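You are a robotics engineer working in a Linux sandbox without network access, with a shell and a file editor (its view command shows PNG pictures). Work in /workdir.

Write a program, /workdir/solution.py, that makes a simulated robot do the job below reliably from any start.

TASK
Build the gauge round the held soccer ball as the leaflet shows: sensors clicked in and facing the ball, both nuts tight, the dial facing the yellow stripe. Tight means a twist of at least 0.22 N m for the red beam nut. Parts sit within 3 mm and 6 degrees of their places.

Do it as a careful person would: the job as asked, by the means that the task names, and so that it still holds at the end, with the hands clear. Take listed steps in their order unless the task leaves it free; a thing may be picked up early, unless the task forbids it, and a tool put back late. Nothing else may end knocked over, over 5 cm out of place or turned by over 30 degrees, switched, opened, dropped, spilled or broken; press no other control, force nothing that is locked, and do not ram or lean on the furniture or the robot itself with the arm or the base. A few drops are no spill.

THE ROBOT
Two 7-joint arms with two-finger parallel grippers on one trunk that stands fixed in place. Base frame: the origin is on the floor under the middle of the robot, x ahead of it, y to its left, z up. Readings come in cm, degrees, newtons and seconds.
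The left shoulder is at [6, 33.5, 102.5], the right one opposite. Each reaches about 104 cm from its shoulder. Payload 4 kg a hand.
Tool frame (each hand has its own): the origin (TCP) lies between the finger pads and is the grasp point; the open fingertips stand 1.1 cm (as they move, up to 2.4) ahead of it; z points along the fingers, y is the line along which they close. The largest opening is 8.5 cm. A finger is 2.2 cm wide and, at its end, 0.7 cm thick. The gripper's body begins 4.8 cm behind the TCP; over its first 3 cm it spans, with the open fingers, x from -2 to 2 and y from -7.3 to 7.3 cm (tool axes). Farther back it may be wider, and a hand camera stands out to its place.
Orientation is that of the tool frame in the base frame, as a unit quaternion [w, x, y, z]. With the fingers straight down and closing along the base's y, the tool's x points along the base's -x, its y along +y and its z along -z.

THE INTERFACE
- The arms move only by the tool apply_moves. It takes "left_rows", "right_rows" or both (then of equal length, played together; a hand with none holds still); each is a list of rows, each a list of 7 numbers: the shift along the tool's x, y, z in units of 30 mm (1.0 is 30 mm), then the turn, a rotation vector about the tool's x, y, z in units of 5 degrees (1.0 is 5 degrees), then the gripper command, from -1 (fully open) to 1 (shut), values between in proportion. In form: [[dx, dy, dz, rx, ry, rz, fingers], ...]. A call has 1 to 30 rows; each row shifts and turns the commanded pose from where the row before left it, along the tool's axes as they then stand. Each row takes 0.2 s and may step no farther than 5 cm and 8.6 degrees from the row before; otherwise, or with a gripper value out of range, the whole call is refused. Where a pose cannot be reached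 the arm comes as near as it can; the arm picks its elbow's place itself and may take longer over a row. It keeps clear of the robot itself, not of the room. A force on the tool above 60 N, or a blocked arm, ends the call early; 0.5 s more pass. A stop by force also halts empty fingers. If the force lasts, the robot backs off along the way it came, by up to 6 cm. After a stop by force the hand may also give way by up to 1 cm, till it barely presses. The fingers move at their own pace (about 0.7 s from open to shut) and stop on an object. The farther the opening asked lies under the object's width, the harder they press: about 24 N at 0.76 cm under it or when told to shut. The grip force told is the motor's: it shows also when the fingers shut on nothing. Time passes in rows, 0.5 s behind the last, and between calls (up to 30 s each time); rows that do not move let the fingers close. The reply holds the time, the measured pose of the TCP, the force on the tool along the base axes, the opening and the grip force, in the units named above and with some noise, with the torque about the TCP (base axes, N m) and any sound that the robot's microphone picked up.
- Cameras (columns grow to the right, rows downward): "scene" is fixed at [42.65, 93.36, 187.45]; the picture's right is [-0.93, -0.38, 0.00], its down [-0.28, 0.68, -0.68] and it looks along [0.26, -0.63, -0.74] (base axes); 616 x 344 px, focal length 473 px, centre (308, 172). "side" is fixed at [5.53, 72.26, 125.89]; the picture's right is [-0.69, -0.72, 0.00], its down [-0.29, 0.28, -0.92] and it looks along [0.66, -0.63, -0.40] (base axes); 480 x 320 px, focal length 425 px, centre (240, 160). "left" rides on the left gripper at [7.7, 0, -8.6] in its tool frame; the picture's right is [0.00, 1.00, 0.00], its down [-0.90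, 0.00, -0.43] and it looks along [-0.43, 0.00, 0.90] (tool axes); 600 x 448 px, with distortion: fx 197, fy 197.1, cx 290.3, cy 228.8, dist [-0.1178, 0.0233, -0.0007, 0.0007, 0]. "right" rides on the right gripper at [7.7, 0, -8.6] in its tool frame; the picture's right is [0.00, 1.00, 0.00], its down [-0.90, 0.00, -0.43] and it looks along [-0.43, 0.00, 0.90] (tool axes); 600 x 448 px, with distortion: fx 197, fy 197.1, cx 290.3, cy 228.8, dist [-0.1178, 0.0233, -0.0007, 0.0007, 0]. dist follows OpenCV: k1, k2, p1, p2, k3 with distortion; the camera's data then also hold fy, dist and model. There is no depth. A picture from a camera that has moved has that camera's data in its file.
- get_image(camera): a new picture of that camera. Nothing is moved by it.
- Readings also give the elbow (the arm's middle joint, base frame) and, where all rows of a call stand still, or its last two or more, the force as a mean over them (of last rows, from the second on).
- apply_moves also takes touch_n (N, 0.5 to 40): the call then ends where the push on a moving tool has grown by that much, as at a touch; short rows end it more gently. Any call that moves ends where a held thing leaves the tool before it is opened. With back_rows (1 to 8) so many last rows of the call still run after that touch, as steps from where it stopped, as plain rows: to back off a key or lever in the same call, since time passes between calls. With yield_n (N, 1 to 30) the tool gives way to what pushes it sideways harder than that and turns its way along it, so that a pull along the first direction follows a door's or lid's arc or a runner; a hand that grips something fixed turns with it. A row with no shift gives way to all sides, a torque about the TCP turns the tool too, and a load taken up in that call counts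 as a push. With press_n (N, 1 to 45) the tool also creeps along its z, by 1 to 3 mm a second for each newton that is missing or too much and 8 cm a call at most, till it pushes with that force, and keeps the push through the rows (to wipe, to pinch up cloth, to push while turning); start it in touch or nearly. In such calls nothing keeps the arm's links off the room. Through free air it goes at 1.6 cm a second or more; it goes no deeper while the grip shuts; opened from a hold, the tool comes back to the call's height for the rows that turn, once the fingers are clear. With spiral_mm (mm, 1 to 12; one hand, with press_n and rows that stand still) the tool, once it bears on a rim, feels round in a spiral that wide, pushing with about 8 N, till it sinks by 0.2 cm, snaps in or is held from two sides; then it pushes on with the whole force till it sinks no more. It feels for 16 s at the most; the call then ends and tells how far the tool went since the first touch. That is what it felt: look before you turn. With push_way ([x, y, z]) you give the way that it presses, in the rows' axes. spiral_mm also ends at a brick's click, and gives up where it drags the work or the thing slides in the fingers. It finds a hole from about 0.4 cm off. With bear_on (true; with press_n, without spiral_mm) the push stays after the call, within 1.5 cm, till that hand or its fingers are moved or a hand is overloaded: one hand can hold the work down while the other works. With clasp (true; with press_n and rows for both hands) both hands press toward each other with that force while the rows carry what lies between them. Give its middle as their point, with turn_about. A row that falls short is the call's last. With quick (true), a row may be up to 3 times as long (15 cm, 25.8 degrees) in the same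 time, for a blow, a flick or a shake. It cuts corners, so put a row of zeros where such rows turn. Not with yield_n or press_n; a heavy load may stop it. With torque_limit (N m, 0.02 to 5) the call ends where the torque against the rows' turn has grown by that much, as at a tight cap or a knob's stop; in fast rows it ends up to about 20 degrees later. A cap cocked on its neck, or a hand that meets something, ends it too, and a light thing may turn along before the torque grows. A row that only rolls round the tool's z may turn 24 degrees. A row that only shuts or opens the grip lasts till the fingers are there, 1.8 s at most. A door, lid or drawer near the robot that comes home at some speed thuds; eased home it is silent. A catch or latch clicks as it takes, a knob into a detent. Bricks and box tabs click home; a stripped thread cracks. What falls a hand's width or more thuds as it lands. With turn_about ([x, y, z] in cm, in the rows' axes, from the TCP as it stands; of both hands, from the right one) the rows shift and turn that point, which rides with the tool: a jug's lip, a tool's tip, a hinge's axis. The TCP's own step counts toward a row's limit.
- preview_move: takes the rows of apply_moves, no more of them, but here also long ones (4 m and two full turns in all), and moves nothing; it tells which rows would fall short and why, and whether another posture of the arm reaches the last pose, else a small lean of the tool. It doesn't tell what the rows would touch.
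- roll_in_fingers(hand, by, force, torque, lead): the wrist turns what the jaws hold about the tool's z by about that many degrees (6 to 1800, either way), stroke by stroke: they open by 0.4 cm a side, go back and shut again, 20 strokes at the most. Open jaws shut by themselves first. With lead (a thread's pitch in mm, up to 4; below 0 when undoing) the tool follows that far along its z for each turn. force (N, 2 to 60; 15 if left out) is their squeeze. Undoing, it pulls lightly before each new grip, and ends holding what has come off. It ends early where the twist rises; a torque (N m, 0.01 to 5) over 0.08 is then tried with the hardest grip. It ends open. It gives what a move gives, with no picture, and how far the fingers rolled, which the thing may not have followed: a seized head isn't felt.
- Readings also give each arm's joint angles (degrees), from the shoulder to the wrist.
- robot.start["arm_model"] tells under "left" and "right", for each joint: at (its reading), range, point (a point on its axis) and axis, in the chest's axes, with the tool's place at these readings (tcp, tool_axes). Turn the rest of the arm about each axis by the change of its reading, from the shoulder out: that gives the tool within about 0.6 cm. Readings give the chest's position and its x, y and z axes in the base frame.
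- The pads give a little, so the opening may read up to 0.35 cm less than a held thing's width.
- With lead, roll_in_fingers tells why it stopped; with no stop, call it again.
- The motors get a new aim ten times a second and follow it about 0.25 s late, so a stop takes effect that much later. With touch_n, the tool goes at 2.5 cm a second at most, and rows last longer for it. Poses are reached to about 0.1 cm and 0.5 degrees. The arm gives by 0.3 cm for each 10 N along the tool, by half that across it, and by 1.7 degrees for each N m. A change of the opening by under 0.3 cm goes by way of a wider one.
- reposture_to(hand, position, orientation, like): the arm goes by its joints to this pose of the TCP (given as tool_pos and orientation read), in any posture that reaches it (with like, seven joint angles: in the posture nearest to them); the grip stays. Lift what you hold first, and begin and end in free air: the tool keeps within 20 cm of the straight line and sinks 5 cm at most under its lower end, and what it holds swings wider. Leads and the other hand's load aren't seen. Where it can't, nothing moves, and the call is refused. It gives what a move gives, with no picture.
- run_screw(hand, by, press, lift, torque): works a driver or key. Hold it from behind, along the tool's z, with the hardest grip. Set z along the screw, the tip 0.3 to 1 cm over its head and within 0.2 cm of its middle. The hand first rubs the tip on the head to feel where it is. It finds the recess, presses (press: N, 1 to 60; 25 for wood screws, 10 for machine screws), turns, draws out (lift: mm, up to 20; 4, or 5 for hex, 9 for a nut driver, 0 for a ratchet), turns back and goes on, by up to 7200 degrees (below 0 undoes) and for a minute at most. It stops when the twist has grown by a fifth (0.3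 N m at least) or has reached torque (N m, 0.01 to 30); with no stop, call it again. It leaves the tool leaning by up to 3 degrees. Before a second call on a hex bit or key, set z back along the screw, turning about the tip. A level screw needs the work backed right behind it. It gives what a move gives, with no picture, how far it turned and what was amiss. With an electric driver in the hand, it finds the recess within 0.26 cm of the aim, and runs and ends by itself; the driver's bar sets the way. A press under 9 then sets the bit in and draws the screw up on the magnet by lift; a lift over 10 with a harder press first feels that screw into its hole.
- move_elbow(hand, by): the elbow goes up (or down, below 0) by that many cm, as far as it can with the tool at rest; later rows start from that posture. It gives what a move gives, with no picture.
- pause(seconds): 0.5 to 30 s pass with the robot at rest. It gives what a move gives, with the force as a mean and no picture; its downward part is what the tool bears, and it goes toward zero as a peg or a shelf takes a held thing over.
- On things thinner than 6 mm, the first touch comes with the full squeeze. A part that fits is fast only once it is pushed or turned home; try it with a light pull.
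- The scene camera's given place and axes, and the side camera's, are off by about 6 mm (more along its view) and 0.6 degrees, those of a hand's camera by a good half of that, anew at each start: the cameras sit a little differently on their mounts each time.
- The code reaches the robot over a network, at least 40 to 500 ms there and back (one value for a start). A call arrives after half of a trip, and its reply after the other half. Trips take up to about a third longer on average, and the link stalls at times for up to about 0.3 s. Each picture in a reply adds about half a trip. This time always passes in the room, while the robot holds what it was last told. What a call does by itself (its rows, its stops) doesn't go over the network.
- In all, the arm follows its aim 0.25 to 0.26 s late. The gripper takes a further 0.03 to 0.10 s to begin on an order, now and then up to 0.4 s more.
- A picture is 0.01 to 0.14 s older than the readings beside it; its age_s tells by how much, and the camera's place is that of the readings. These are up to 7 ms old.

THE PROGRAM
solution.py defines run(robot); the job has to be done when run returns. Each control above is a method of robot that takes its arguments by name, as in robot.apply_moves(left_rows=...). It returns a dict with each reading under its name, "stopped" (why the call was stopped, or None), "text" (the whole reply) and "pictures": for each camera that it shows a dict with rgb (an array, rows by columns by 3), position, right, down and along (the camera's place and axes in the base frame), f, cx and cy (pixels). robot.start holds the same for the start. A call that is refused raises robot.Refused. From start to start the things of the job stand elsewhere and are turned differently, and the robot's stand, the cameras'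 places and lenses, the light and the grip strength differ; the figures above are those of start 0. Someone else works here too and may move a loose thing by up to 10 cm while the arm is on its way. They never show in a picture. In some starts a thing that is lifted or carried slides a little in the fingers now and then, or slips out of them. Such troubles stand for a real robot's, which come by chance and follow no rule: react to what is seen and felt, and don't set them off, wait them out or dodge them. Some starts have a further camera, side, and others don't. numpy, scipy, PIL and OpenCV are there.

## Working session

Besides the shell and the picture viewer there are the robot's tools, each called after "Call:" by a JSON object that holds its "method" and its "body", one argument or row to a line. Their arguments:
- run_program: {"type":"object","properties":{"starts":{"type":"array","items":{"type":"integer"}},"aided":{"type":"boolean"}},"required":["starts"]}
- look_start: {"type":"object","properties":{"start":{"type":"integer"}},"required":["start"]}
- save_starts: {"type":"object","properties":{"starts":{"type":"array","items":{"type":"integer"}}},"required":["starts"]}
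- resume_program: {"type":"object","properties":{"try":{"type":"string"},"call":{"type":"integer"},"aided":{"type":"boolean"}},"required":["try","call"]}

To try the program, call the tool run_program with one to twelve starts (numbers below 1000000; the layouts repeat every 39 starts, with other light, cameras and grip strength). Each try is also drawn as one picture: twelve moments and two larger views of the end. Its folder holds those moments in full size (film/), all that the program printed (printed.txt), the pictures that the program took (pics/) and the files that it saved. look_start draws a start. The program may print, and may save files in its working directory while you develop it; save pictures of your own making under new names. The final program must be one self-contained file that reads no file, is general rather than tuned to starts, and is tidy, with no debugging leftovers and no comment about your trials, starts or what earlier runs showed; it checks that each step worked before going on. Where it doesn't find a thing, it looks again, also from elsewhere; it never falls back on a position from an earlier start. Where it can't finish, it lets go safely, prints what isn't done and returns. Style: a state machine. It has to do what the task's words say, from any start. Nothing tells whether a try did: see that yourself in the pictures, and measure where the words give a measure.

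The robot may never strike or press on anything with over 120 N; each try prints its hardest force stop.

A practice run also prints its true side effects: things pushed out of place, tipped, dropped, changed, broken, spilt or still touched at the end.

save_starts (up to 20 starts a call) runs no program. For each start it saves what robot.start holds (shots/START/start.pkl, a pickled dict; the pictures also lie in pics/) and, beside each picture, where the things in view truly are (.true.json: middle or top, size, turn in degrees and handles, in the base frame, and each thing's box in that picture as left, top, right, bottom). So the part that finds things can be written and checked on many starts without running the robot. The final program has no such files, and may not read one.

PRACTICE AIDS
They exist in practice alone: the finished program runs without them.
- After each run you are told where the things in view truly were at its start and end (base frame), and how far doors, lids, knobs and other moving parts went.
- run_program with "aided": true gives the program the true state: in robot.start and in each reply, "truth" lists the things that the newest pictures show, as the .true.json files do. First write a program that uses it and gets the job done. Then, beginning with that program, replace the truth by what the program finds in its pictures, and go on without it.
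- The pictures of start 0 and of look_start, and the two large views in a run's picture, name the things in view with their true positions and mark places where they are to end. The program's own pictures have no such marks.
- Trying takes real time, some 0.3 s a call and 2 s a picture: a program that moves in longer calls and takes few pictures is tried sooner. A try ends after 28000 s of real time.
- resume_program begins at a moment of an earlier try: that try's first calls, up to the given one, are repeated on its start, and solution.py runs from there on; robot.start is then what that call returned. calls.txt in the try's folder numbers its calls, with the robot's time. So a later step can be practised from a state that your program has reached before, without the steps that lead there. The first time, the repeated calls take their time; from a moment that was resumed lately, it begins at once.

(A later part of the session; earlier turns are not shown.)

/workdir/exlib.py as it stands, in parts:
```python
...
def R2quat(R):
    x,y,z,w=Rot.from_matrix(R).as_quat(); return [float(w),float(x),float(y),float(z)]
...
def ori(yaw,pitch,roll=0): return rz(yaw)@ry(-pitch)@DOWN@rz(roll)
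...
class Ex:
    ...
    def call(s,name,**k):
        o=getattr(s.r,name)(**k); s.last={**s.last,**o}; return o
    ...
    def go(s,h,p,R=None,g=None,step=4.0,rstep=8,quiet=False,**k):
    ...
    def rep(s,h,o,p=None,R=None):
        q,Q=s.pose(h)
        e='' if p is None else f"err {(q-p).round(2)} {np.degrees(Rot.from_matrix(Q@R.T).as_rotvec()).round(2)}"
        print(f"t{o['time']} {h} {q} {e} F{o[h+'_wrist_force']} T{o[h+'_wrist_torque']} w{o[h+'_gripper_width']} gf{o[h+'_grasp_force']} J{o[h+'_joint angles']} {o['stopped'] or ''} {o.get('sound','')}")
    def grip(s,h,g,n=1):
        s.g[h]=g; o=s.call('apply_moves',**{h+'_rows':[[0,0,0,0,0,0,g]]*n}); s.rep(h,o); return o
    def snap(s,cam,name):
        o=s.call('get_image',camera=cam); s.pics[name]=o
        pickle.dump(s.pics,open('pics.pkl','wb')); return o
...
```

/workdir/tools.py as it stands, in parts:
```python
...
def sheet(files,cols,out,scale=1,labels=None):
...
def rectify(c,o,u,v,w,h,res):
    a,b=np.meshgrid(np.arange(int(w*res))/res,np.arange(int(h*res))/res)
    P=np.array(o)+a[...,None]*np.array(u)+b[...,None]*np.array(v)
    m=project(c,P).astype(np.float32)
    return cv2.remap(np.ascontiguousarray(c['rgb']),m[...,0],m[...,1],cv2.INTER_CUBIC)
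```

View /workdir/v/a.png

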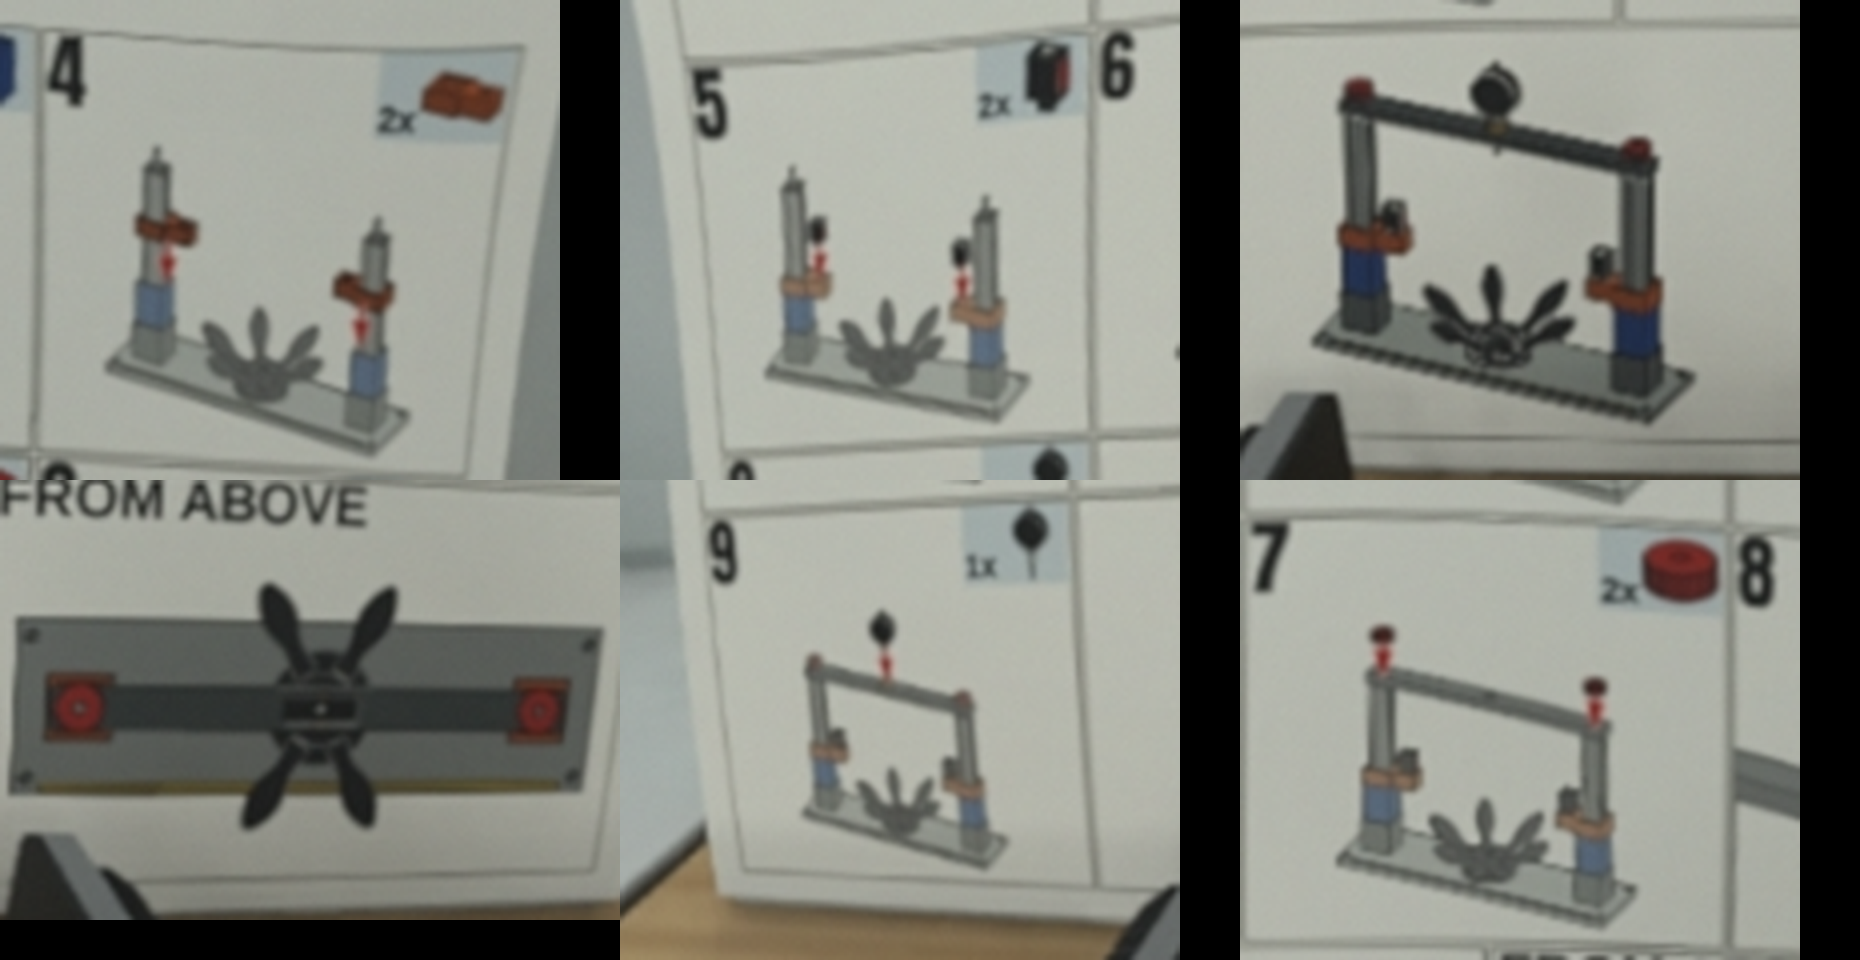

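```bash
cd /workdir; cat >> exlib.py <<'E'
class Kin:
    def __init__(s,start,h):
        m=start['arm_model'][h]
        s.at=np.radians(m['at']); s.rng=np.radians(m['range']); s.pt=np.array(m['point']); s.ax=np.array(m['axis']); s.ax/=np.linalg.norm(s.ax,axis=1)[:,None]
        s.tcp=np.array(m['tcp']); s.R0=np.array(m['tool_axes']).T
        s.cp=np.array(start['chest position']); s.cR=np.array(start['chest axes']).T
    def fk(s,q):
        R=s.cR.copy(); t=s.cp.copy(); P=[];A=[]
        for i in range(7):
            P.append(R@s.pt[i]+t); A.append(R@s.ax[i])
            Ri=Rot.from_rotvec(s.ax[i]*(q[i]-s.at[i])).as_matrix()
            t=t+R@(s.pt[i]-Ri@s.pt[i]); R=R@Ri
        return R@s.tcp+t,R@s.R0,np.array(P),np.array(A)
E
python3 -c "
from exlib import *
np.set_printoptions(precision=3,suppress=True,linewidth=200)
P=pickle.load(open('runs/004_start0/pics.pkl','rb'))
st=pickle.load(open('shots/0/start.pkl','rb'))
print(list(P['l0']))
for k,o in P.items():
    if 'left_tool_pos' in o:
        K=Kin(st,'left'); p,R,_,_=K.fk(np.radians(o['left_joint angles']))
        print(k,o['left_tool_pos'],o['left_orientation'],p-o['left_tool_pos'])
    c=list(o['pictures'].values())[0]; print(c['position'],c['along'],c['age_s'])
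for h in ('left','right'):
    K=Kin(st,h); p,R,Pt,A=K.fk(np.zeros(7)); print(h,p,R,Pt,A,sep='\n')
"
```

```text
['stopped', 'text', 'taken', 'truth', 'pictures']
[ 59.37  25.14 122.7 ] [-0.098  0.001 -0.995] 0.045
[ 42.49 -31.75 120.76] [ 0.218  0.372 -0.902] 0.046
[89.43 36.09 95.77] [ 0.813 -0.005 -0.582] 0.048
[89.38 25.04 95.6 ] [ 0.811  0.    -0.584] 0.042
[89.34 13.76 96.15] [ 0.816  0.    -0.577] 0.044
[84.74 35.94 88.36] [ 0.804 -0.005 -0.594] 0.019
[84.61 25.91 88.3 ] [ 0.796 -0.003 -0.606] 0.028
[84.45 21.35 88.52] [ 0.822  0.017 -0.57 ] 0.048
left
[  5.986  32.87  206.95 ]
[[-1. -0.  0.]
 [ 0. -1.  0.]
 [ 0.  0.  1.]]
[[  5.983  33.008  89.65 ]
 [  5.983  33.55  102.49 ]
 [  5.986  34.184 123.524]
 [  5.991  33.549 144.565]
 [  5.987  32.912 165.405]
 [  5.987  32.892 176.   ]
 [  5.985  32.87  192.75 ]]
[[ 0.  0. -1.]
 [ 0.  1.  0.]
 [ 0.  0.  1.]
 [ 0.  1. -0.]
 [ 0.  0.  1.]
 [ 0.  1. -0.]
 [ 0.  0.  1.]]
right
[  5.961 -32.862 206.943]
[[-1. -0.  0.]
 [ 0. -1. -0.]
 [ 0. -0.  1.]]
[[  5.957 -32.992  89.65 ]
 [  5.952 -33.532 102.49 ]
 [  5.954 -34.169 123.528]
 [  5.965 -33.535 144.565]
 [  5.957 -32.899 165.398]
 [  5.963 -32.882 175.993]
 [  5.962 -32.861 192.743]]
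[[ 0.  0.  1.]
 [ 0.  1.  0.]
 [-0.  0. -1.]
 [ 0.  1.  0.]
 [-0.  0. -1.]
 [ 0.  1.  0.]
 [-0.  0. -1.]]
```

```bash
cd /workdir; cat > solution.py <<'E'
import sys,os,time
sys.path.insert(0,'/workdir')
from exlib import *
def run(robot):
    e=Ex(robot)
    def view(h,target,yaw,pitch,name,tt=(4,0,8)):
        R=ori(yaw,pitch); p=np.array(target)-R@np.array(tt)
        e.go(h,p,R)
        o=e.call('pause',seconds=1); e.rep(h,o,p,R)
        e.go(h,p,R)
        e.snap(h,name)
    e.go('left',[50,25,112],ori(-90,0)); e.go('right',[48,-30,112],ori(90,0))
    e.go('left',[55,25,105],ori(0,20)); e.go('right',[55,-45,105],ori(0,20))
    view('left',[71.8,7.7,80],0,25,'sock0')
    view('left',[71.8,7.7,80],-50,45,'sock1',(2,0,10))
    view('left',[86,17,77],0,35,'stud',(3,0,7))
    view('left',[58,17,77],0,35,'foot',(3,0,8))
    view('left',[72.7,34.2,75.6],0,20,'beamc',(4,0,6))
    view('left',[54,33,75.6],0,20,'beame',(4,0,6))
    view('left',[54.3,12.2,75.8],0,25,'nut',(3,0,5))
    view('left',[57,-3.8,76],-20,35,'bush',(3,0,6))
    e.go('left',[45,15,100],ori(0,20))
    view('right',[82,-40,80],0,35,'spacer',(3,0,7))
    view('right',[68,-40.7,77],0,20,'carr0',(4,0,7))
    view('right',[70,-55.1,77],0,20,'carr1',(4,0,6))
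    e.go('right',[55,-45,100],ori(0,20))
    view('right',[58,-41,81],0,20,'sens0',(4,0,8))
    view('right',[58,-41,80],0,70,'sens1',(0,0,7))
    view('right',[57.2,-49.9,82],0,80,'dial0',(0,0,6))
    e.go('right',[45,-55,98],ori(0,50))
    view('right',[57.7,-45,81],50,70,'sens2',(0,0,9))
    e.go('right',[45,-45,98],ori(0,50))
    view('right',[58,-38,81],-50,60,'sens3',(0,0,8))
    e.go('right',[45,-45,100],ori(0,50))
E
```

```text
(no output)
```

Call:
{"method": "run_program", "body": {
  "starts": [0]
}}

```text
start 0: the program ran to its end; ended at 114 s after 73 calls; force stops 0; side effects: none; picture: runs/005_start0/film.png
truly, at the start (base frame, cm): profile post middle [73.0, 17.1, 75.5], turned -82.0 degrees; square spacer middle [83.0, -36.9, 77.0], turned -119.0 degrees; sensor carrier middle [68.0, -40.7, 75.3], turned -87.0 degrees; profile post middle [69.0, 26.9, 75.5], turned -89.0 degrees; square spacer middle [81.5, -43.5, 77.0], turned -100.0 degrees; sensor carrier middle [70.0, -55.1, 75.3], turned -115.0 degrees; gauge beam middle [72.7, 34.2, 74.8], turned 4.0 degrees; gauge bush middle [58.8, -3.8, 75.2], turned -112.0 degrees; dial gauge middle [57.2, -49.9, 80.4], turned -94.0 degrees; distance sensor middle [58.1, -37.8, 79.3], turned -94.0 degrees; red beam nut middle [54.3, 12.2, 74.9], turned -88.0 degrees; distance sensor middle [57.7, -43.3, 79.3], turned -94.0 degrees; red beam nut middle [55.6, -29.2, 74.9], turned -75.0 degrees; soccer ball middle [71.8, -9.8, 90.1], turned 150.0 degrees
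truly, at the end (base frame, cm): profile post middle [73.0, 17.1, 75.5], turned -82.0 degrees; square spacer middle [83.0, -36.9, 77.0], turned -119.0 degrees; sensor carrier middle [68.0, -40.7, 75.3], turned -87.0 degrees; profile post middle [69.0, 26.9, 75.5], turned -89.0 degrees; square spacer middle [81.5, -43.5, 77.0], turned -100.0 degrees; sensor carrier middle [70.0, -55.1, 75.3], turned -115.0 degrees; gauge beam middle [72.7, 34.2, 74.8], turned 4.0 degrees; gauge bush middle [58.8, -3.8, 75.2], turned -112.0 degrees; dial gauge middle [57.2, -49.9, 80.4], turned -94.0 degrees; distance sensor middle [58.1, -37.8, 79.3], turned -94.0 degrees; red beam nut middle [54.3, 12.2, 74.9], turned -88.0 degrees; distance sensor middle [57.7, -43.3, 79.3], turned -94.0 degrees; red beam nut middle [55.6, -29.2, 74.9], turned -75.0 degrees; gauge block middle [57.7, -43.8, 76.1], turned -94.0 degrees; soccer ball middle [71.8, -9.8, 90.1], turned 150.0 degrees
, 144.9, -23.8, -55.1, 59.6] stopped in row 2 (right hand): the arm was blocked (upper arm on something outside); the commanded pose is now the measured one 
t96.4 right [ 51.95 -40.54  85.23] err [0.66 9.36 2.19] [-2.01 30.3   0.59] F[0.5, 0.2, 0.5] T[0.02, 0.03, 0.02] w8.52 gf0.1 J[-58.1, 55.0, -59.4, 144.9, -23.8, -55.1, 59.6]  
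t98.4 right [ 52.08 -40.37  85.36] err [0.79 9.53 2.32] [-2.54 30.04  1.05] F[-0.3, -0.5, -0.4] T[0.0, -0.01, 0.0] w8.52 gf0.1 J[-58.0, 55.1, -59.8, 144.8, -23.9, -55.3, 60.4] stopped in row 2 (right hand): the arm was blocked (upper arm on something outside); the commanded pose is now the measured one 
t101.2 right [ 44.88 -55.11  98.27] err [-0.12 -0.11  0.27] [0.   0.31 0.  ] F[0.1, 0.3, 0.8] T[-0.03, 0.05, -0.01] w8.52 gf0.1 J[-111.6, 34.1, -78.3, 131.0, -18.1, 3.0, 65.4]  
t103.0 right [ 46.81 -54.92  94.63] err [-5.45 -3.44 10.55] [ -9.11  12.83 -36.46] F[-0.8, 0.5, 1.2] T[0.0, 0.0, -0.01] w8.52 gf0.0 J[-106.5, 50.9, -73.3, 126.7, -7.3, 5.8, 75.8] stopped in row 4 (right hand): the arm was blocked; the commanded pose is now the measured one 
t104.8 right [ 46.77 -55.    94.58] err [-5.49 -3.52 10.5 ] [ -9.41  12.86 -36.49] F[0.6, -0.2, -0.8] T[0.03, 0.02, 0.0] w8.52 gf0.0 J[-106.5, 50.8, -73.3, 126.7, -7.3, 5.7, 75.8]  
t106.2 right [ 46.78 -55.66  94.57] err [-5.48 -4.18 10.49] [-11.06  12.05 -35.48] F[-0.1, -0.1, 0.0] T[0.04, -0.01, 0.07] w8.52 gf0.0 J[-106.6, 51.0, -73.0, 125.7, -5.9, 6.9, 76.8] stopped in row 2 (right hand): the arm was blocked (upper arm on something outside); the commanded pose is now the measured one 
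t108.3 right [ 44.97 -45.16  97.99] err [-0.03 -0.16 -0.01] [-0.01  0.1  -0.26] F[-0.1, 0.7, 0.2] T[-0.01, 0.02, 0.0] w8.52 gf0.1 J[-105.8, 27.3, -87.6, 142.5, -24.2, -11.6, 56.0]  
t109.7 right [ 45.7  -44.28  97.18] err [ -7.85 -11.59  12.18] [ 4.28  8.7  46.56] F[0.5, 0.6, -0.6] T[-0.03, 0.02, 0.02] w8.52 gf0.0 J[-96.7, 24.0, -81.2, 145.0, -17.5, -18.9, 42.9]  
t111.5 right [ 45.71 -44.29  97.19] err [ -7.84 -11.6   12.19] [ 4.28  8.7  46.56] F[-0.1, -0.2, -0.1] T[0.0, 0.03, 0.0] w8.52 gf0.0 J[-96.7, 24.0, -81.3, 145.0, -17.5, -18.9, 43.0]  
t112.6 right [ 45.89 -44.18  97.07] err [ -7.66 -11.49  12.07] [ 4.38  9.05 45.72] F[-0.3, 0.6, 0.7] T[0.03, 0.0, -0.02] w8.52 gf0.0 J[-94.7, 22.7, -80.1, 144.8, -18.9, -19.2, 42.3]  
t114.3 right [ 44.87 -45.08 100.01] err [-0.13 -0.08  0.01] [ 0.25  0.1  -0.26] F[0.4, 0.1, 1.1] T[0.05, -0.01, 0.0] w8.52 gf0.0 J[-114.1, 23.7, -93.8, 140.3, -14.2, -4.8, 44.4]
```

```bash
cd /workdir; cut -c1-260 runs/005_start0/printed.txt | sed 's/F\[.*J\[/J[/' | head -68 | awk 'NR<=16 || NR>44'; python3 -c "
from tools import *
P=pickle.load(open('runs/005_start0/pics.pkl','rb'))
ks=list(P)
g=lambda k:list(P[k]['pictures'].values())[0]['rgb'][40:340,130:450]
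sheet([g(k) for k in ks[:12]],4,'v/a.png',scale=1.5,labels=ks)
"
```

```text
t3.1 left [ 49.94  24.92 112.03] err [-0.06 -0.08  0.03] [-0.24 -0.08 -0.  ] J[-1.5, 19.3, -17.7, 70.3, 5.5, 91.1, 74.9]  
t6.4 right [ 47.96 -30.08 112.11] err [-0.04 -0.08  0.11] [-0.16  0.   -0.32] J[-6.5, 15.4, -14.6, 75.1, 4.0, 89.9, 82.1]  
t9.6 left [ 55.04  25.11 104.93] err [ 0.04  0.11 -0.07] [0.19 0.08 0.27] J[9.6, 12.9, -2.4, 94.7, 6.0, 53.1, -14.9]  
t12.9 right [ 55.07 -44.97 104.79] err [ 0.07  0.03 -0.21] [ 0.45 -0.04  0.08] J[-15.1, 14.2, 3.5, 93.2, -9.3, 54.0, 22.6]  
t15.1 left [65.01  7.92 85.48] err [ 0.22  0.22 -0.08] [-0.07  0.04  0.34] J[31.7, 42.0, 5.3, 87.9, 17.0, 29.0, -42.2]  
t16.9 left [64.97  7.9  85.48] err [ 0.18  0.2  -0.08] [-0.19 -0.07  0.31] J[31.7, 42.0, 5.2, 88.1, 17.0, 28.8, -42.2]  
t18.0 left [64.81  7.62 85.61] err [ 0.02 -0.08  0.05] [-0.2  -0.07 -0.16] J[31.8, 41.8, 5.1, 88.2, 17.1, 28.8, -41.9]  
t21.5 left [66.28 13.94 85.71] err [-0.07 -0.26  0.05] [ 0.37 -0.04 -0.03] J[-27.2, 54.9, -50.2, 101.7, 45.1, 6.4, 10.2]  
t23.4 left [66.28 13.95 85.71] err [-0.07 -0.25  0.05] [ 0.47 -0.09  0.01] J[-27.2, 54.8, -50.2, 101.7, 45.1, 6.4, 10.2]  
t24.6 left [66.34 14.26 85.7 ] err [-0.01  0.06  0.04] [-0.19  0.22 -0.03] J[-28.4, 55.8, -51.6, 101.4, 45.2, 7.1, 10.9]  
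t27.4 left [79.4  16.93 80.93] err [-0.13 -0.07 -0.08] [-0.11 -0.02 -0.03] J[19.8, 54.4, 7.4, 76.8, 13.3, 15.7, -29.1]  
t29.2 left [79.45 17.03 80.96] err [-0.08  0.03 -0.05] [-0.22 -0.02 -0.07] J[19.7, 54.4, 7.4, 76.8, 13.4, 15.7, -29.0]  
t31.1 left [79.56 17.1  81.07] err [0.03 0.1  0.06] [-0.22 -0.02 -0.07] J[19.5, 54.4, 7.3, 76.6, 13.4, 16.0, -28.8]  
t34.1 left [51.05 16.88 81.82] err [ 0.1  -0.12 -0.01] [0.29 0.09 0.21] J[56.0, 37.3, 34.9, 131.6, 8.2, -14.2, -41.2]  
t35.9 left [51.09 16.87 81.81] err [ 0.14 -0.13 -0.02] [0.44 0.09 0.14] J[56.2, 37.4, 35.0, 131.4, 8.1, -13.9, -41.2]  
t37.0 left [50.97 16.96 81.82] err [ 0.02 -0.04 -0.01] [ 0.04 -0.06  0.25] J[55.8, 37.3, 34.8, 132.0, 8.2, -14.9, -41.2]  
t92.1 right [ 51.59 -40.98  84.38] err [0.17 0.02 1.99] [-0.32 20.97  0.06] J[-59.1, 56.5, -59.1, 144.8, -23.3, -54.9, 59.2] stopped in row 1 (right hand): the arm was blocked (upper arm on something outside); the
t94.6 right [ 51.94 -40.53  85.22] err [0.65 9.37 2.18] [-2.01 30.3   0.59] J[-58.1, 55.0, -59.4, 144.9, -23.8, -55.1, 59.6] stopped in row 2 (right hand): the arm was blocked (upper arm on something outside); 
t96.4 right [ 51.95 -40.54  85.23] err [0.66 9.36 2.19] [-2.01 30.3   0.59] J[-58.1, 55.0, -59.4, 144.9, -23.8, -55.1, 59.6]  
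t98.4 right [ 52.08 -40.37  85.36] err [0.79 9.53 2.32] [-2.54 30.04  1.05] J[-58.0, 55.1, -59.8, 144.8, -23.9, -55.3, 60.4] stopped in row 2 (right hand): the arm was blocked (upper arm on something outside);
t101.2 right [ 44.88 -55.11  98.27] err [-0.12 -0.11  0.27] [0.   0.31 0.  ] J[-111.6, 34.1, -78.3, 131.0, -18.1, 3.0, 65.4]  
t103.0 right [ 46.81 -54.92  94.63] err [-5.45 -3.44 10.55] [ -9.11  12.83 -36.46] J[-106.5, 50.9, -73.3, 126.7, -7.3, 5.8, 75.8] stopped in row 4 (right hand): the arm was blocked; the commanded pose is now the
t104.8 right [ 46.77 -55.    94.58] err [-5.49 -3.52 10.5 ] [ -9.41  12.86 -36.49] J[-106.5, 50.8, -73.3, 126.7, -7.3, 5.7, 75.8]  
t106.2 right [ 46.78 -55.66  94.57] err [-5.48 -4.18 10.49] [-11.06  12.05 -35.48] J[-106.6, 51.0, -73.0, 125.7, -5.9, 6.9, 76.8] stopped in row 2 (right hand): the arm was blocked (upper arm on something out
t108.3 right [ 44.97 -45.16  97.99] err [-0.03 -0.16 -0.01] [-0.01  0.1  -0.26] J[-105.8, 27.3, -87.6, 142.5, -24.2, -11.6, 56.0]  
t109.7 right [ 45.7  -44.28  97.18] err [ -7.85 -11.59  12.18] [ 4.28  8.7  46.56] J[-96.7, 24.0, -81.2, 145.0, -17.5, -18.9, 42.9]  
t111.5 right [ 45.71 -44.29  97.19] err [ -7.84 -11.6   12.19] [ 4.28  8.7  46.56] J[-96.7, 24.0, -81.3, 145.0, -17.5, -18.9, 43.0]  
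t112.6 right [ 45.89 -44.18  97.07] err [ -7.66 -11.49  12.07] [ 4.38  9.05 45.72] J[-94.7, 22.7, -80.1, 144.8, -18.9, -19.2, 42.3]  
t114.3 right [ 44.87 -45.08 100.01] err [-0.13 -0.08  0.01] [ 0.25  0.1  -0.26] J[-114.1, 23.7, -93.8, 140.3, -14.2, -4.8, 44.4]  
```

View /workdir/v/a.png

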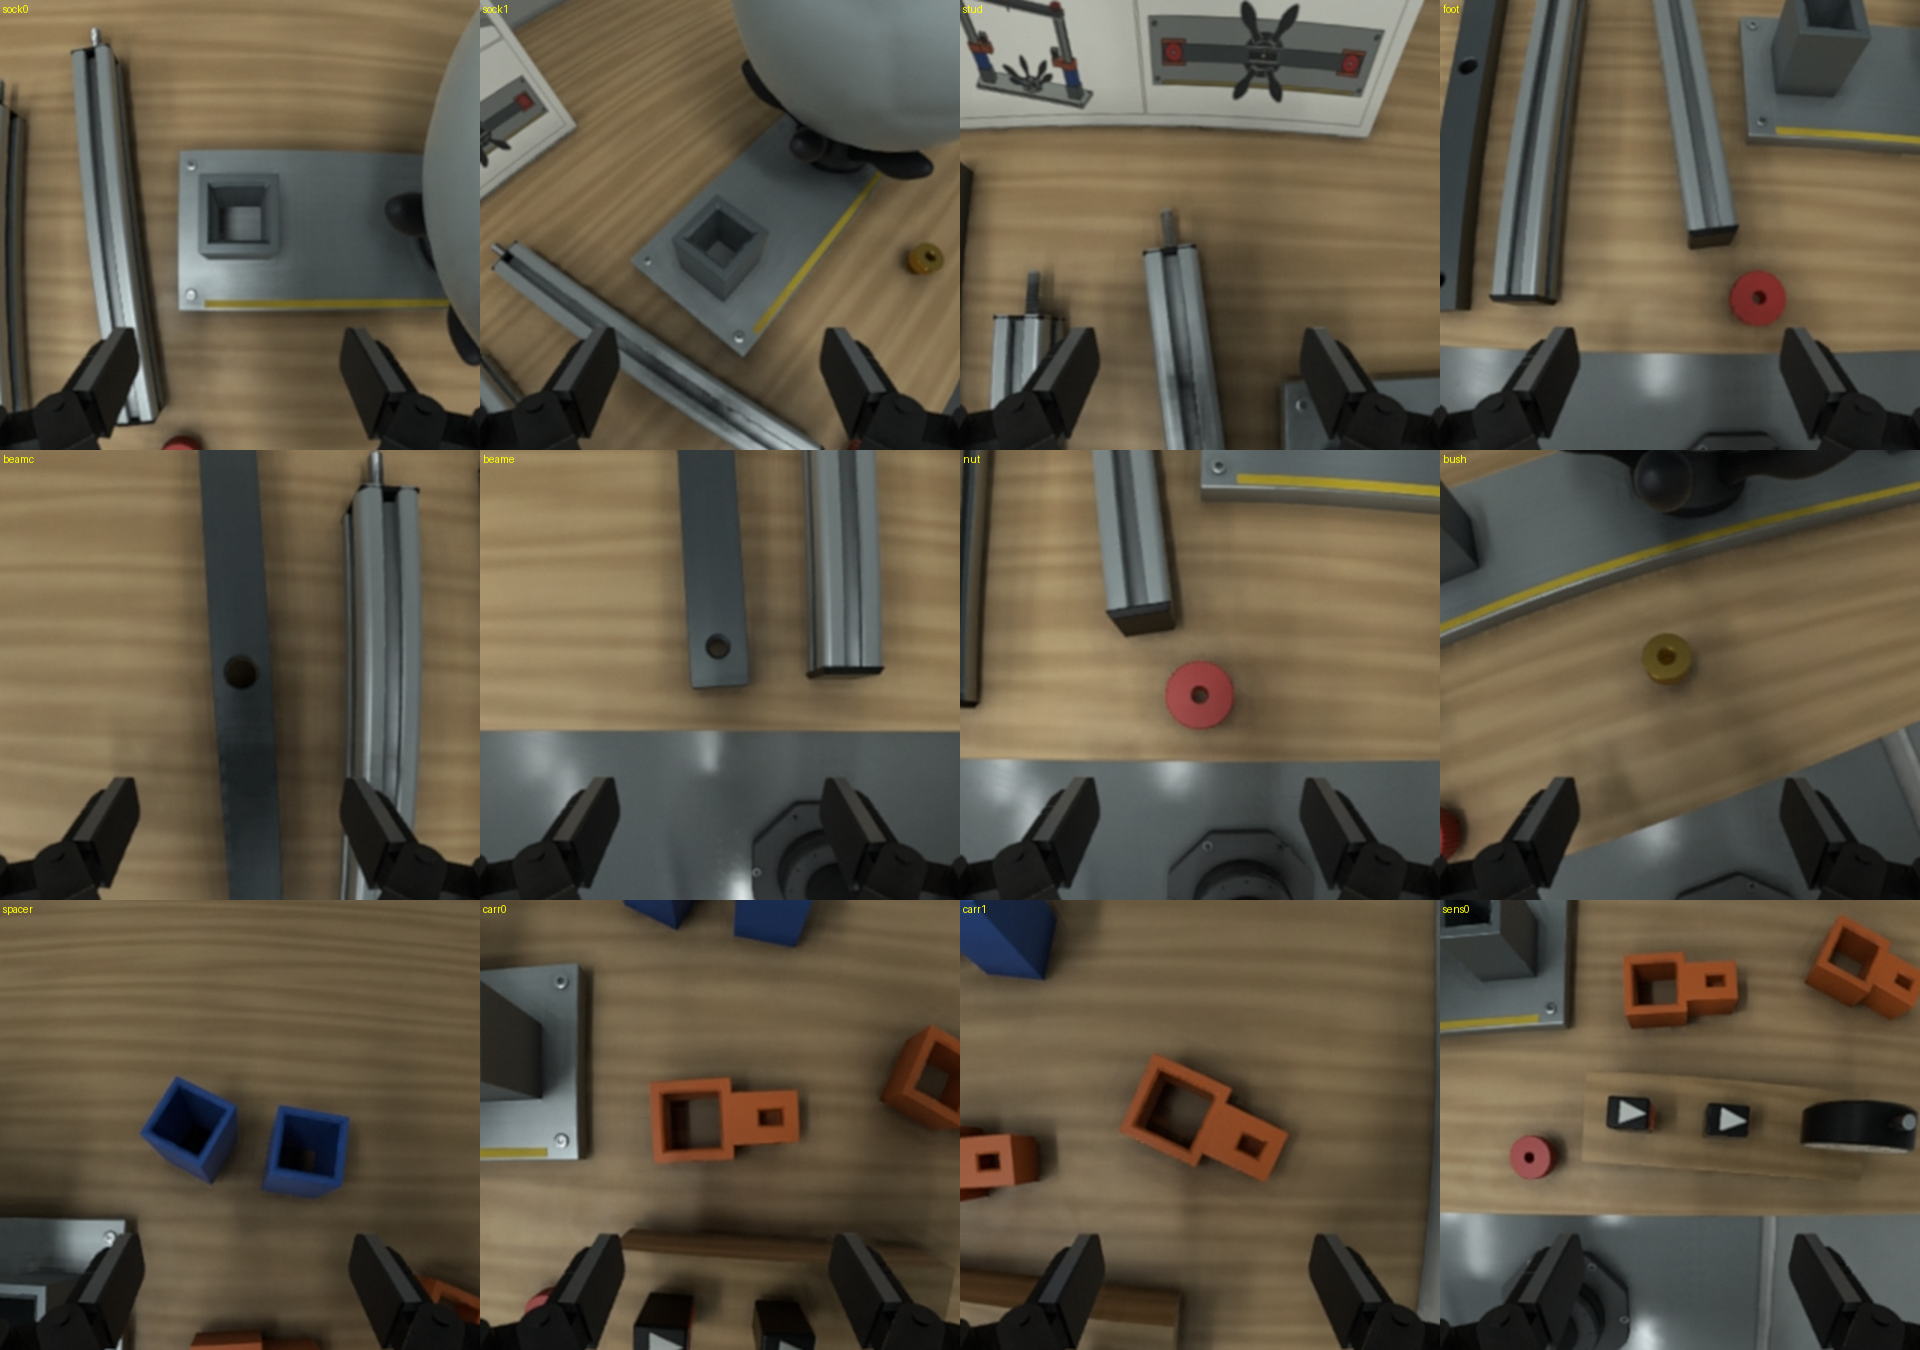

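View /workdir/runs/005_start0/film.png

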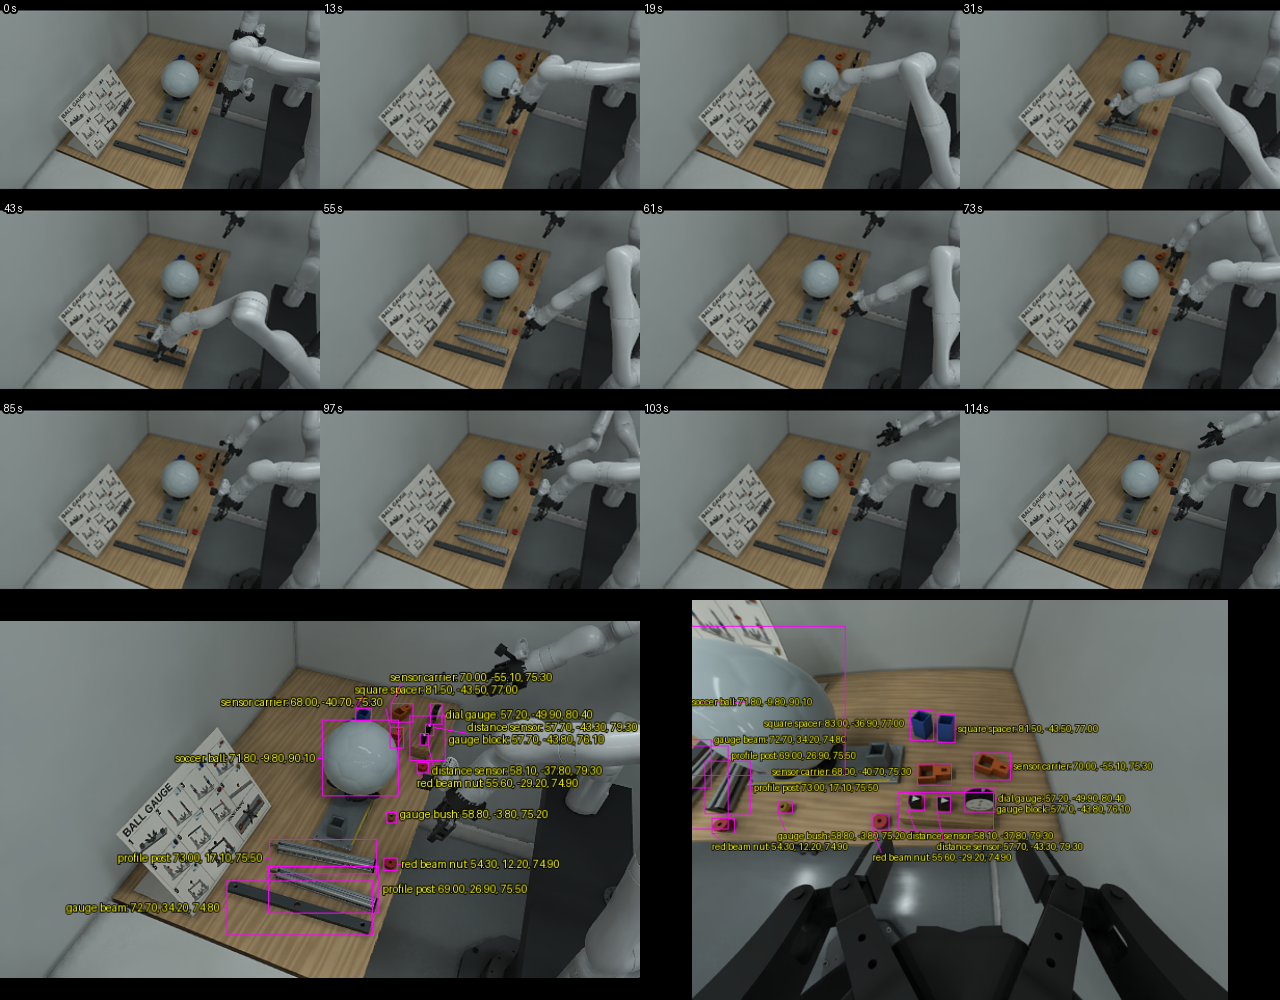

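```bash
cd /workdir; cat >> tools.py <<'E'
def ray(c,u,v):
    if 'dist' in c:
        K=np.array([[c['f'],0,c['cx']],[0,c['fy'],c['cy']],[0,0,1]])
        x,y=cv2.undistortPointsIter(np.array([[[u,v]]],float),K,np.array(c['dist']),None,None,(3,50,1e-9))[0,0]
    else: x,y=(u-c['cx'])/c['f'],(v-c['cy'])/c['f']
    r=c['along']+c['right']*x+c['down']*y; return c['position'],r/np.linalg.norm(r)
def onz(c,u,v,z):
    p,r=ray(c,u,v); return p+r*(z-p[2])/r[2]
def tri(rs):
    A=sum(np.eye(3)-np.outer(r,r) for p,r in rs); b=sum((np.eye(3)-np.outer(r,r))@p for p,r in rs); return np.linalg.solve(A,b)
def pics(run): return {k:list(o['pictures'].values())[0] for k,o in pickle.load(open(f'/workdir/runs/{run}/pics.pkl','rb')).items()}
def topview(c,cx,cy,z,size,px=480,yaw=0):
    res=px/size; a=np.radians(yaw); f=np.array([np.cos(a),np.sin(a),0]); l=np.array([-np.sin(a),np.cos(a),0])
    im=rectify(c,np.array([cx,cy,z])+f*size/2+l*size/2,-l,-f,size,size,res).copy()
    for k in range(-int(size/2),int(size/2)+1):
        q=int(round(px/2+k*res))
        for m in range(-int(size/2),int(size/2)+1):
            cv2.circle(im,(q,int(round(px/2+m*res))),1,(0,255,0) if (k or m) else (255,0,255),-1)
    return im
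np.set_printoptions(precision=3,suppress=True,linewidth=200)
E
python3 -c "
from tools import *
P=pics('005_start0')
L=[('sock0',71.8,7.7,80,8,0),('sock0',71.8,7.7,75,16,0),('stud',86,18.9,77,8,8),('beamc',72.7,34.2,75.6,6,4),('beame',55.2,33,75.6,6,4),('nut',54.3,12.2,75.8,6,0),('bush',58.8,-3.8,76.4,6,0),('spacer',81.5,-43.5,80,6,-10),('carr0',68,-40.7,76.6,10,3),('carr1',70,-55.1,76.6,10,-25),('sens0',57.7,-43.3,81.4,6,-4),('sens0',57.7,-43.8,78.2,22,-4)]
sheet([topview(P[k],x,y,z,s,yaw=a) for k,x,y,z,s,a in L],4,'v/a.png',labels=[str(l) for l in L])
print(onz(P['carr1'],(1435-960)/1.5+130,(1100-900)/1.5+40,74), onz(P['nut'],290,(760-450)/1.5+40,74))
"; ls -la --time-style=full-iso runs/005_start0 | head
```

```text
[ 72.21  -70.154  74.   ] [51.166 12.259 74.   ]
total 13884
drwxr-xr-x 4 agent agent     4096 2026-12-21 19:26:09.703208878 +0000 .
drwxr-xr-x 5 agent agent     4096 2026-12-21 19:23:19.327203006 +0000 ..
-rw-r--r-- 1 agent agent     1477 1970-01-01 00:00:00.000000000 +0000 calls.txt
drwxr-xr-x 2 agent agent     4096 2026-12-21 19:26:09.679208877 +0000 film
-rw-r--r-- 1 agent agent  1263687 1970-01-01 00:00:00.000000000 +0000 film.png
drwxr-xr-x 2 agent agent     4096 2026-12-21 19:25:54.113198858 +0000 pics
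-rw-r--r-- 1 agent agent 12911161 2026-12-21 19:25:54.143208342 +0000 pics.pkl
-rw-r--r-- 1 agent agent    10610 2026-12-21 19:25:56.083208408 +0000 printed.txt
-rw-r--r-- 1 agent agent     1510 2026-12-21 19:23:19.335203006 +0000 solution.py
```

View /workdir/v/a.png

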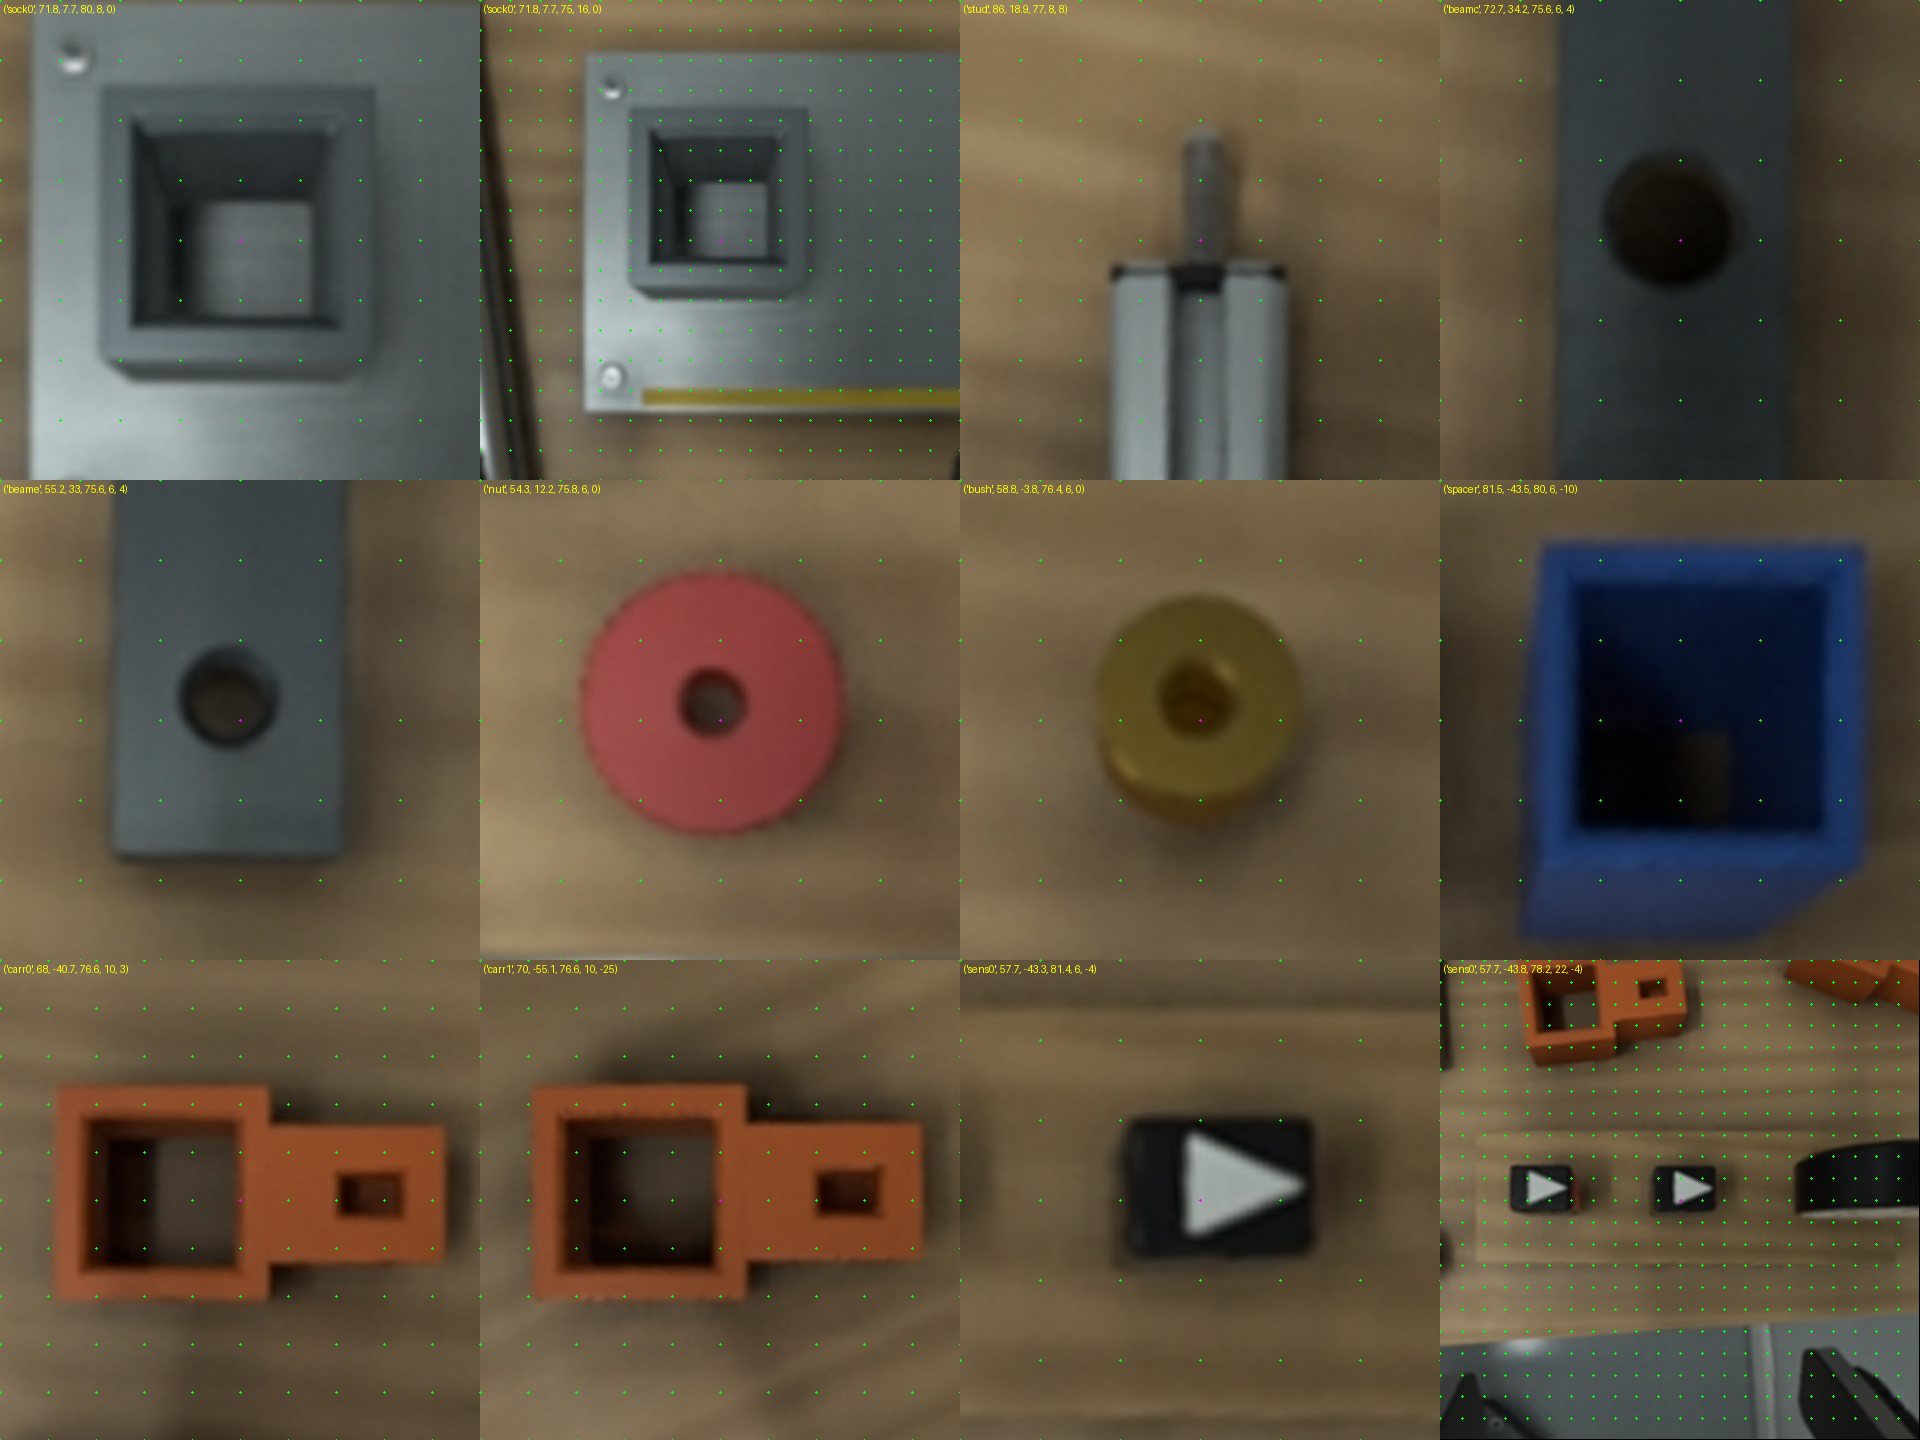

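```bash
cd /workdir; cat >> exlib.py <<'E'
def Rz_(a):
    c,s=np.cos(a),np.sin(a); o=np.zeros(np.shape(a)+(3,3)); o[...,0,0]=c;o[...,1,1]=c;o[...,0,1]=-s;o[...,1,0]=s;o[...,2,2]=1; return o
def Ry_(a):
    c,s=np.cos(a),np.sin(a); o=np.zeros(np.shape(a)+(3,3)); o[...,0,0]=c;o[...,2,2]=c;o[...,0,2]=s;o[...,2,0]=-s;o[...,1,1]=1; return o
class SRS:
    def __init__(s,start,h):
        K=Kin(start,h); p,R,P,A=K.fk(np.zeros(7)); s.K=K
        s.S=P[1].copy(); s.S[1]=P[0][1]; s.L1=P[3][2]-P[1][2]; s.L2=P[5][2]-P[3][2]; s.L3=p[2]-P[5][2]
        s.sg=np.sign(A[:,1]+A[:,2]); s.R0=np.round(R); s.rng=K.rng
    def ik(s,p,R,psi):
        W=p-s.L3*R[:,2]; d=W-s.S; D=np.linalg.norm(d)
        c4=(D*D-s.L1**2-s.L2**2)/(2*s.L1*s.L2)
        if abs(c4)>1: return np.zeros((0,7)),np.zeros(0)
        q4=np.arccos(c4); u=d/D; a=(D*D+s.L1**2-s.L2**2)/(2*D); r=np.sqrt(s.L1**2-a*a)
        up=np.array([0,0,1.])-u[2]*u; up/=np.linalg.norm(up); side=np.cross(up,u)
        n=np.cos(psi)[:,None]*up+np.sin(psi)[:,None]*side
        z1=(a*u+r*n)/s.L1; y1=np.cross(n,u); x1=np.cross(y1,z1); R3=np.stack([x1,y1,z1],-1)
        Rw=np.swapaxes(R3@Ry_(q4),1,2)@R@s.R0.T
        def zyz(M,b): return np.stack([np.arctan2(b*M[:,1,2],b*M[:,0,2]),b*np.arccos(np.clip(M[:,2,2],-1,1)),np.arctan2(b*M[:,2,1],-b*M[:,2,0])],-1)
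        Q=np.concatenate([np.c_[zyz(R3,1),np.full(len(psi),q4),zyz(Rw,b)] for b in (1,-1)])*s.sg
        ok=((Q>s.rng[:,0])&(Q<s.rng[:,1])).all(1)
        return Q[ok],np.r_[psi,psi][ok]
def repost(e,h,p,R,psi0=0,name=None):
    A=SRS(e.r.start,h); Q,psi=A.ik(np.array(p,float),R,np.radians(np.arange(-60,61,5.)))
    q0=np.radians(e.last[h+'_joint angles'])
    c=np.abs(Q-q0).max(1)*0.3+(psi-np.radians(psi0))**2*3+np.maximum(0,np.abs(Q[:,[4,6]])-2.6).sum(1)*3
    q=Q[np.argmin(c)]
    o=e.call('reposture_to',hand=h,position=[float(v) for v in p],orientation=R2quat(R),like=[float(v) for v in np.degrees(q)])
    e.rep(h,o,np.array(p),R); print('   like',np.degrees(q).round(1),'from',np.degrees(q0).round(1))
    return o
E
cat > solution.py <<'E'
import sys,os,time
sys.path.insert(0,'/workdir')
from exlib import *
def run(robot):
    e=Ex(robot); t0=time.time(); print('wall',t0)
    o=repost(e,'left',[55,25,105],ori(0,20)); print(o['text']); repost(e,'right',[55,-45,105],ori(0,20))
    print('wall',time.time()-t0)
    e.snap('left','ovl'); e.snap('right','ovr')
    print('wall',time.time()-t0)
    # right gripper shown to the left camera
    Rl=ori(-90,115.5)
    repost(e,'left',[44,8,108],ori(-90,90),30)
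    e.go('left',[44,4,112],Rl)
    k=0
    for yaw in (0,90):
        repost(e,'right',[44,-8,110],ori(yaw,0))
        for g in (-1,0.44):
            e.grip('right',g); e.go('right',[44,-8,110],ori(yaw,0)); e.snap('left',f'g{yaw}_{g}'); e.pics[f'g{yaw}_{g}']['state']=dict(e.last); e.snap('right',f'own{yaw}_{g}')
    e.go('right',[44,-12,100],ori(0,0)); e.snap('left','far0'); e.pics['far0']['state']=dict(e.last)
    e.go('right',[44,-12,100],ori(90,0)); e.snap('left','far90'); e.pics['far90']['state']=dict(e.last)
    e.snap('scene','scene')
    print('wall',time.time()-t0)
E
```

```text
(no output)
```

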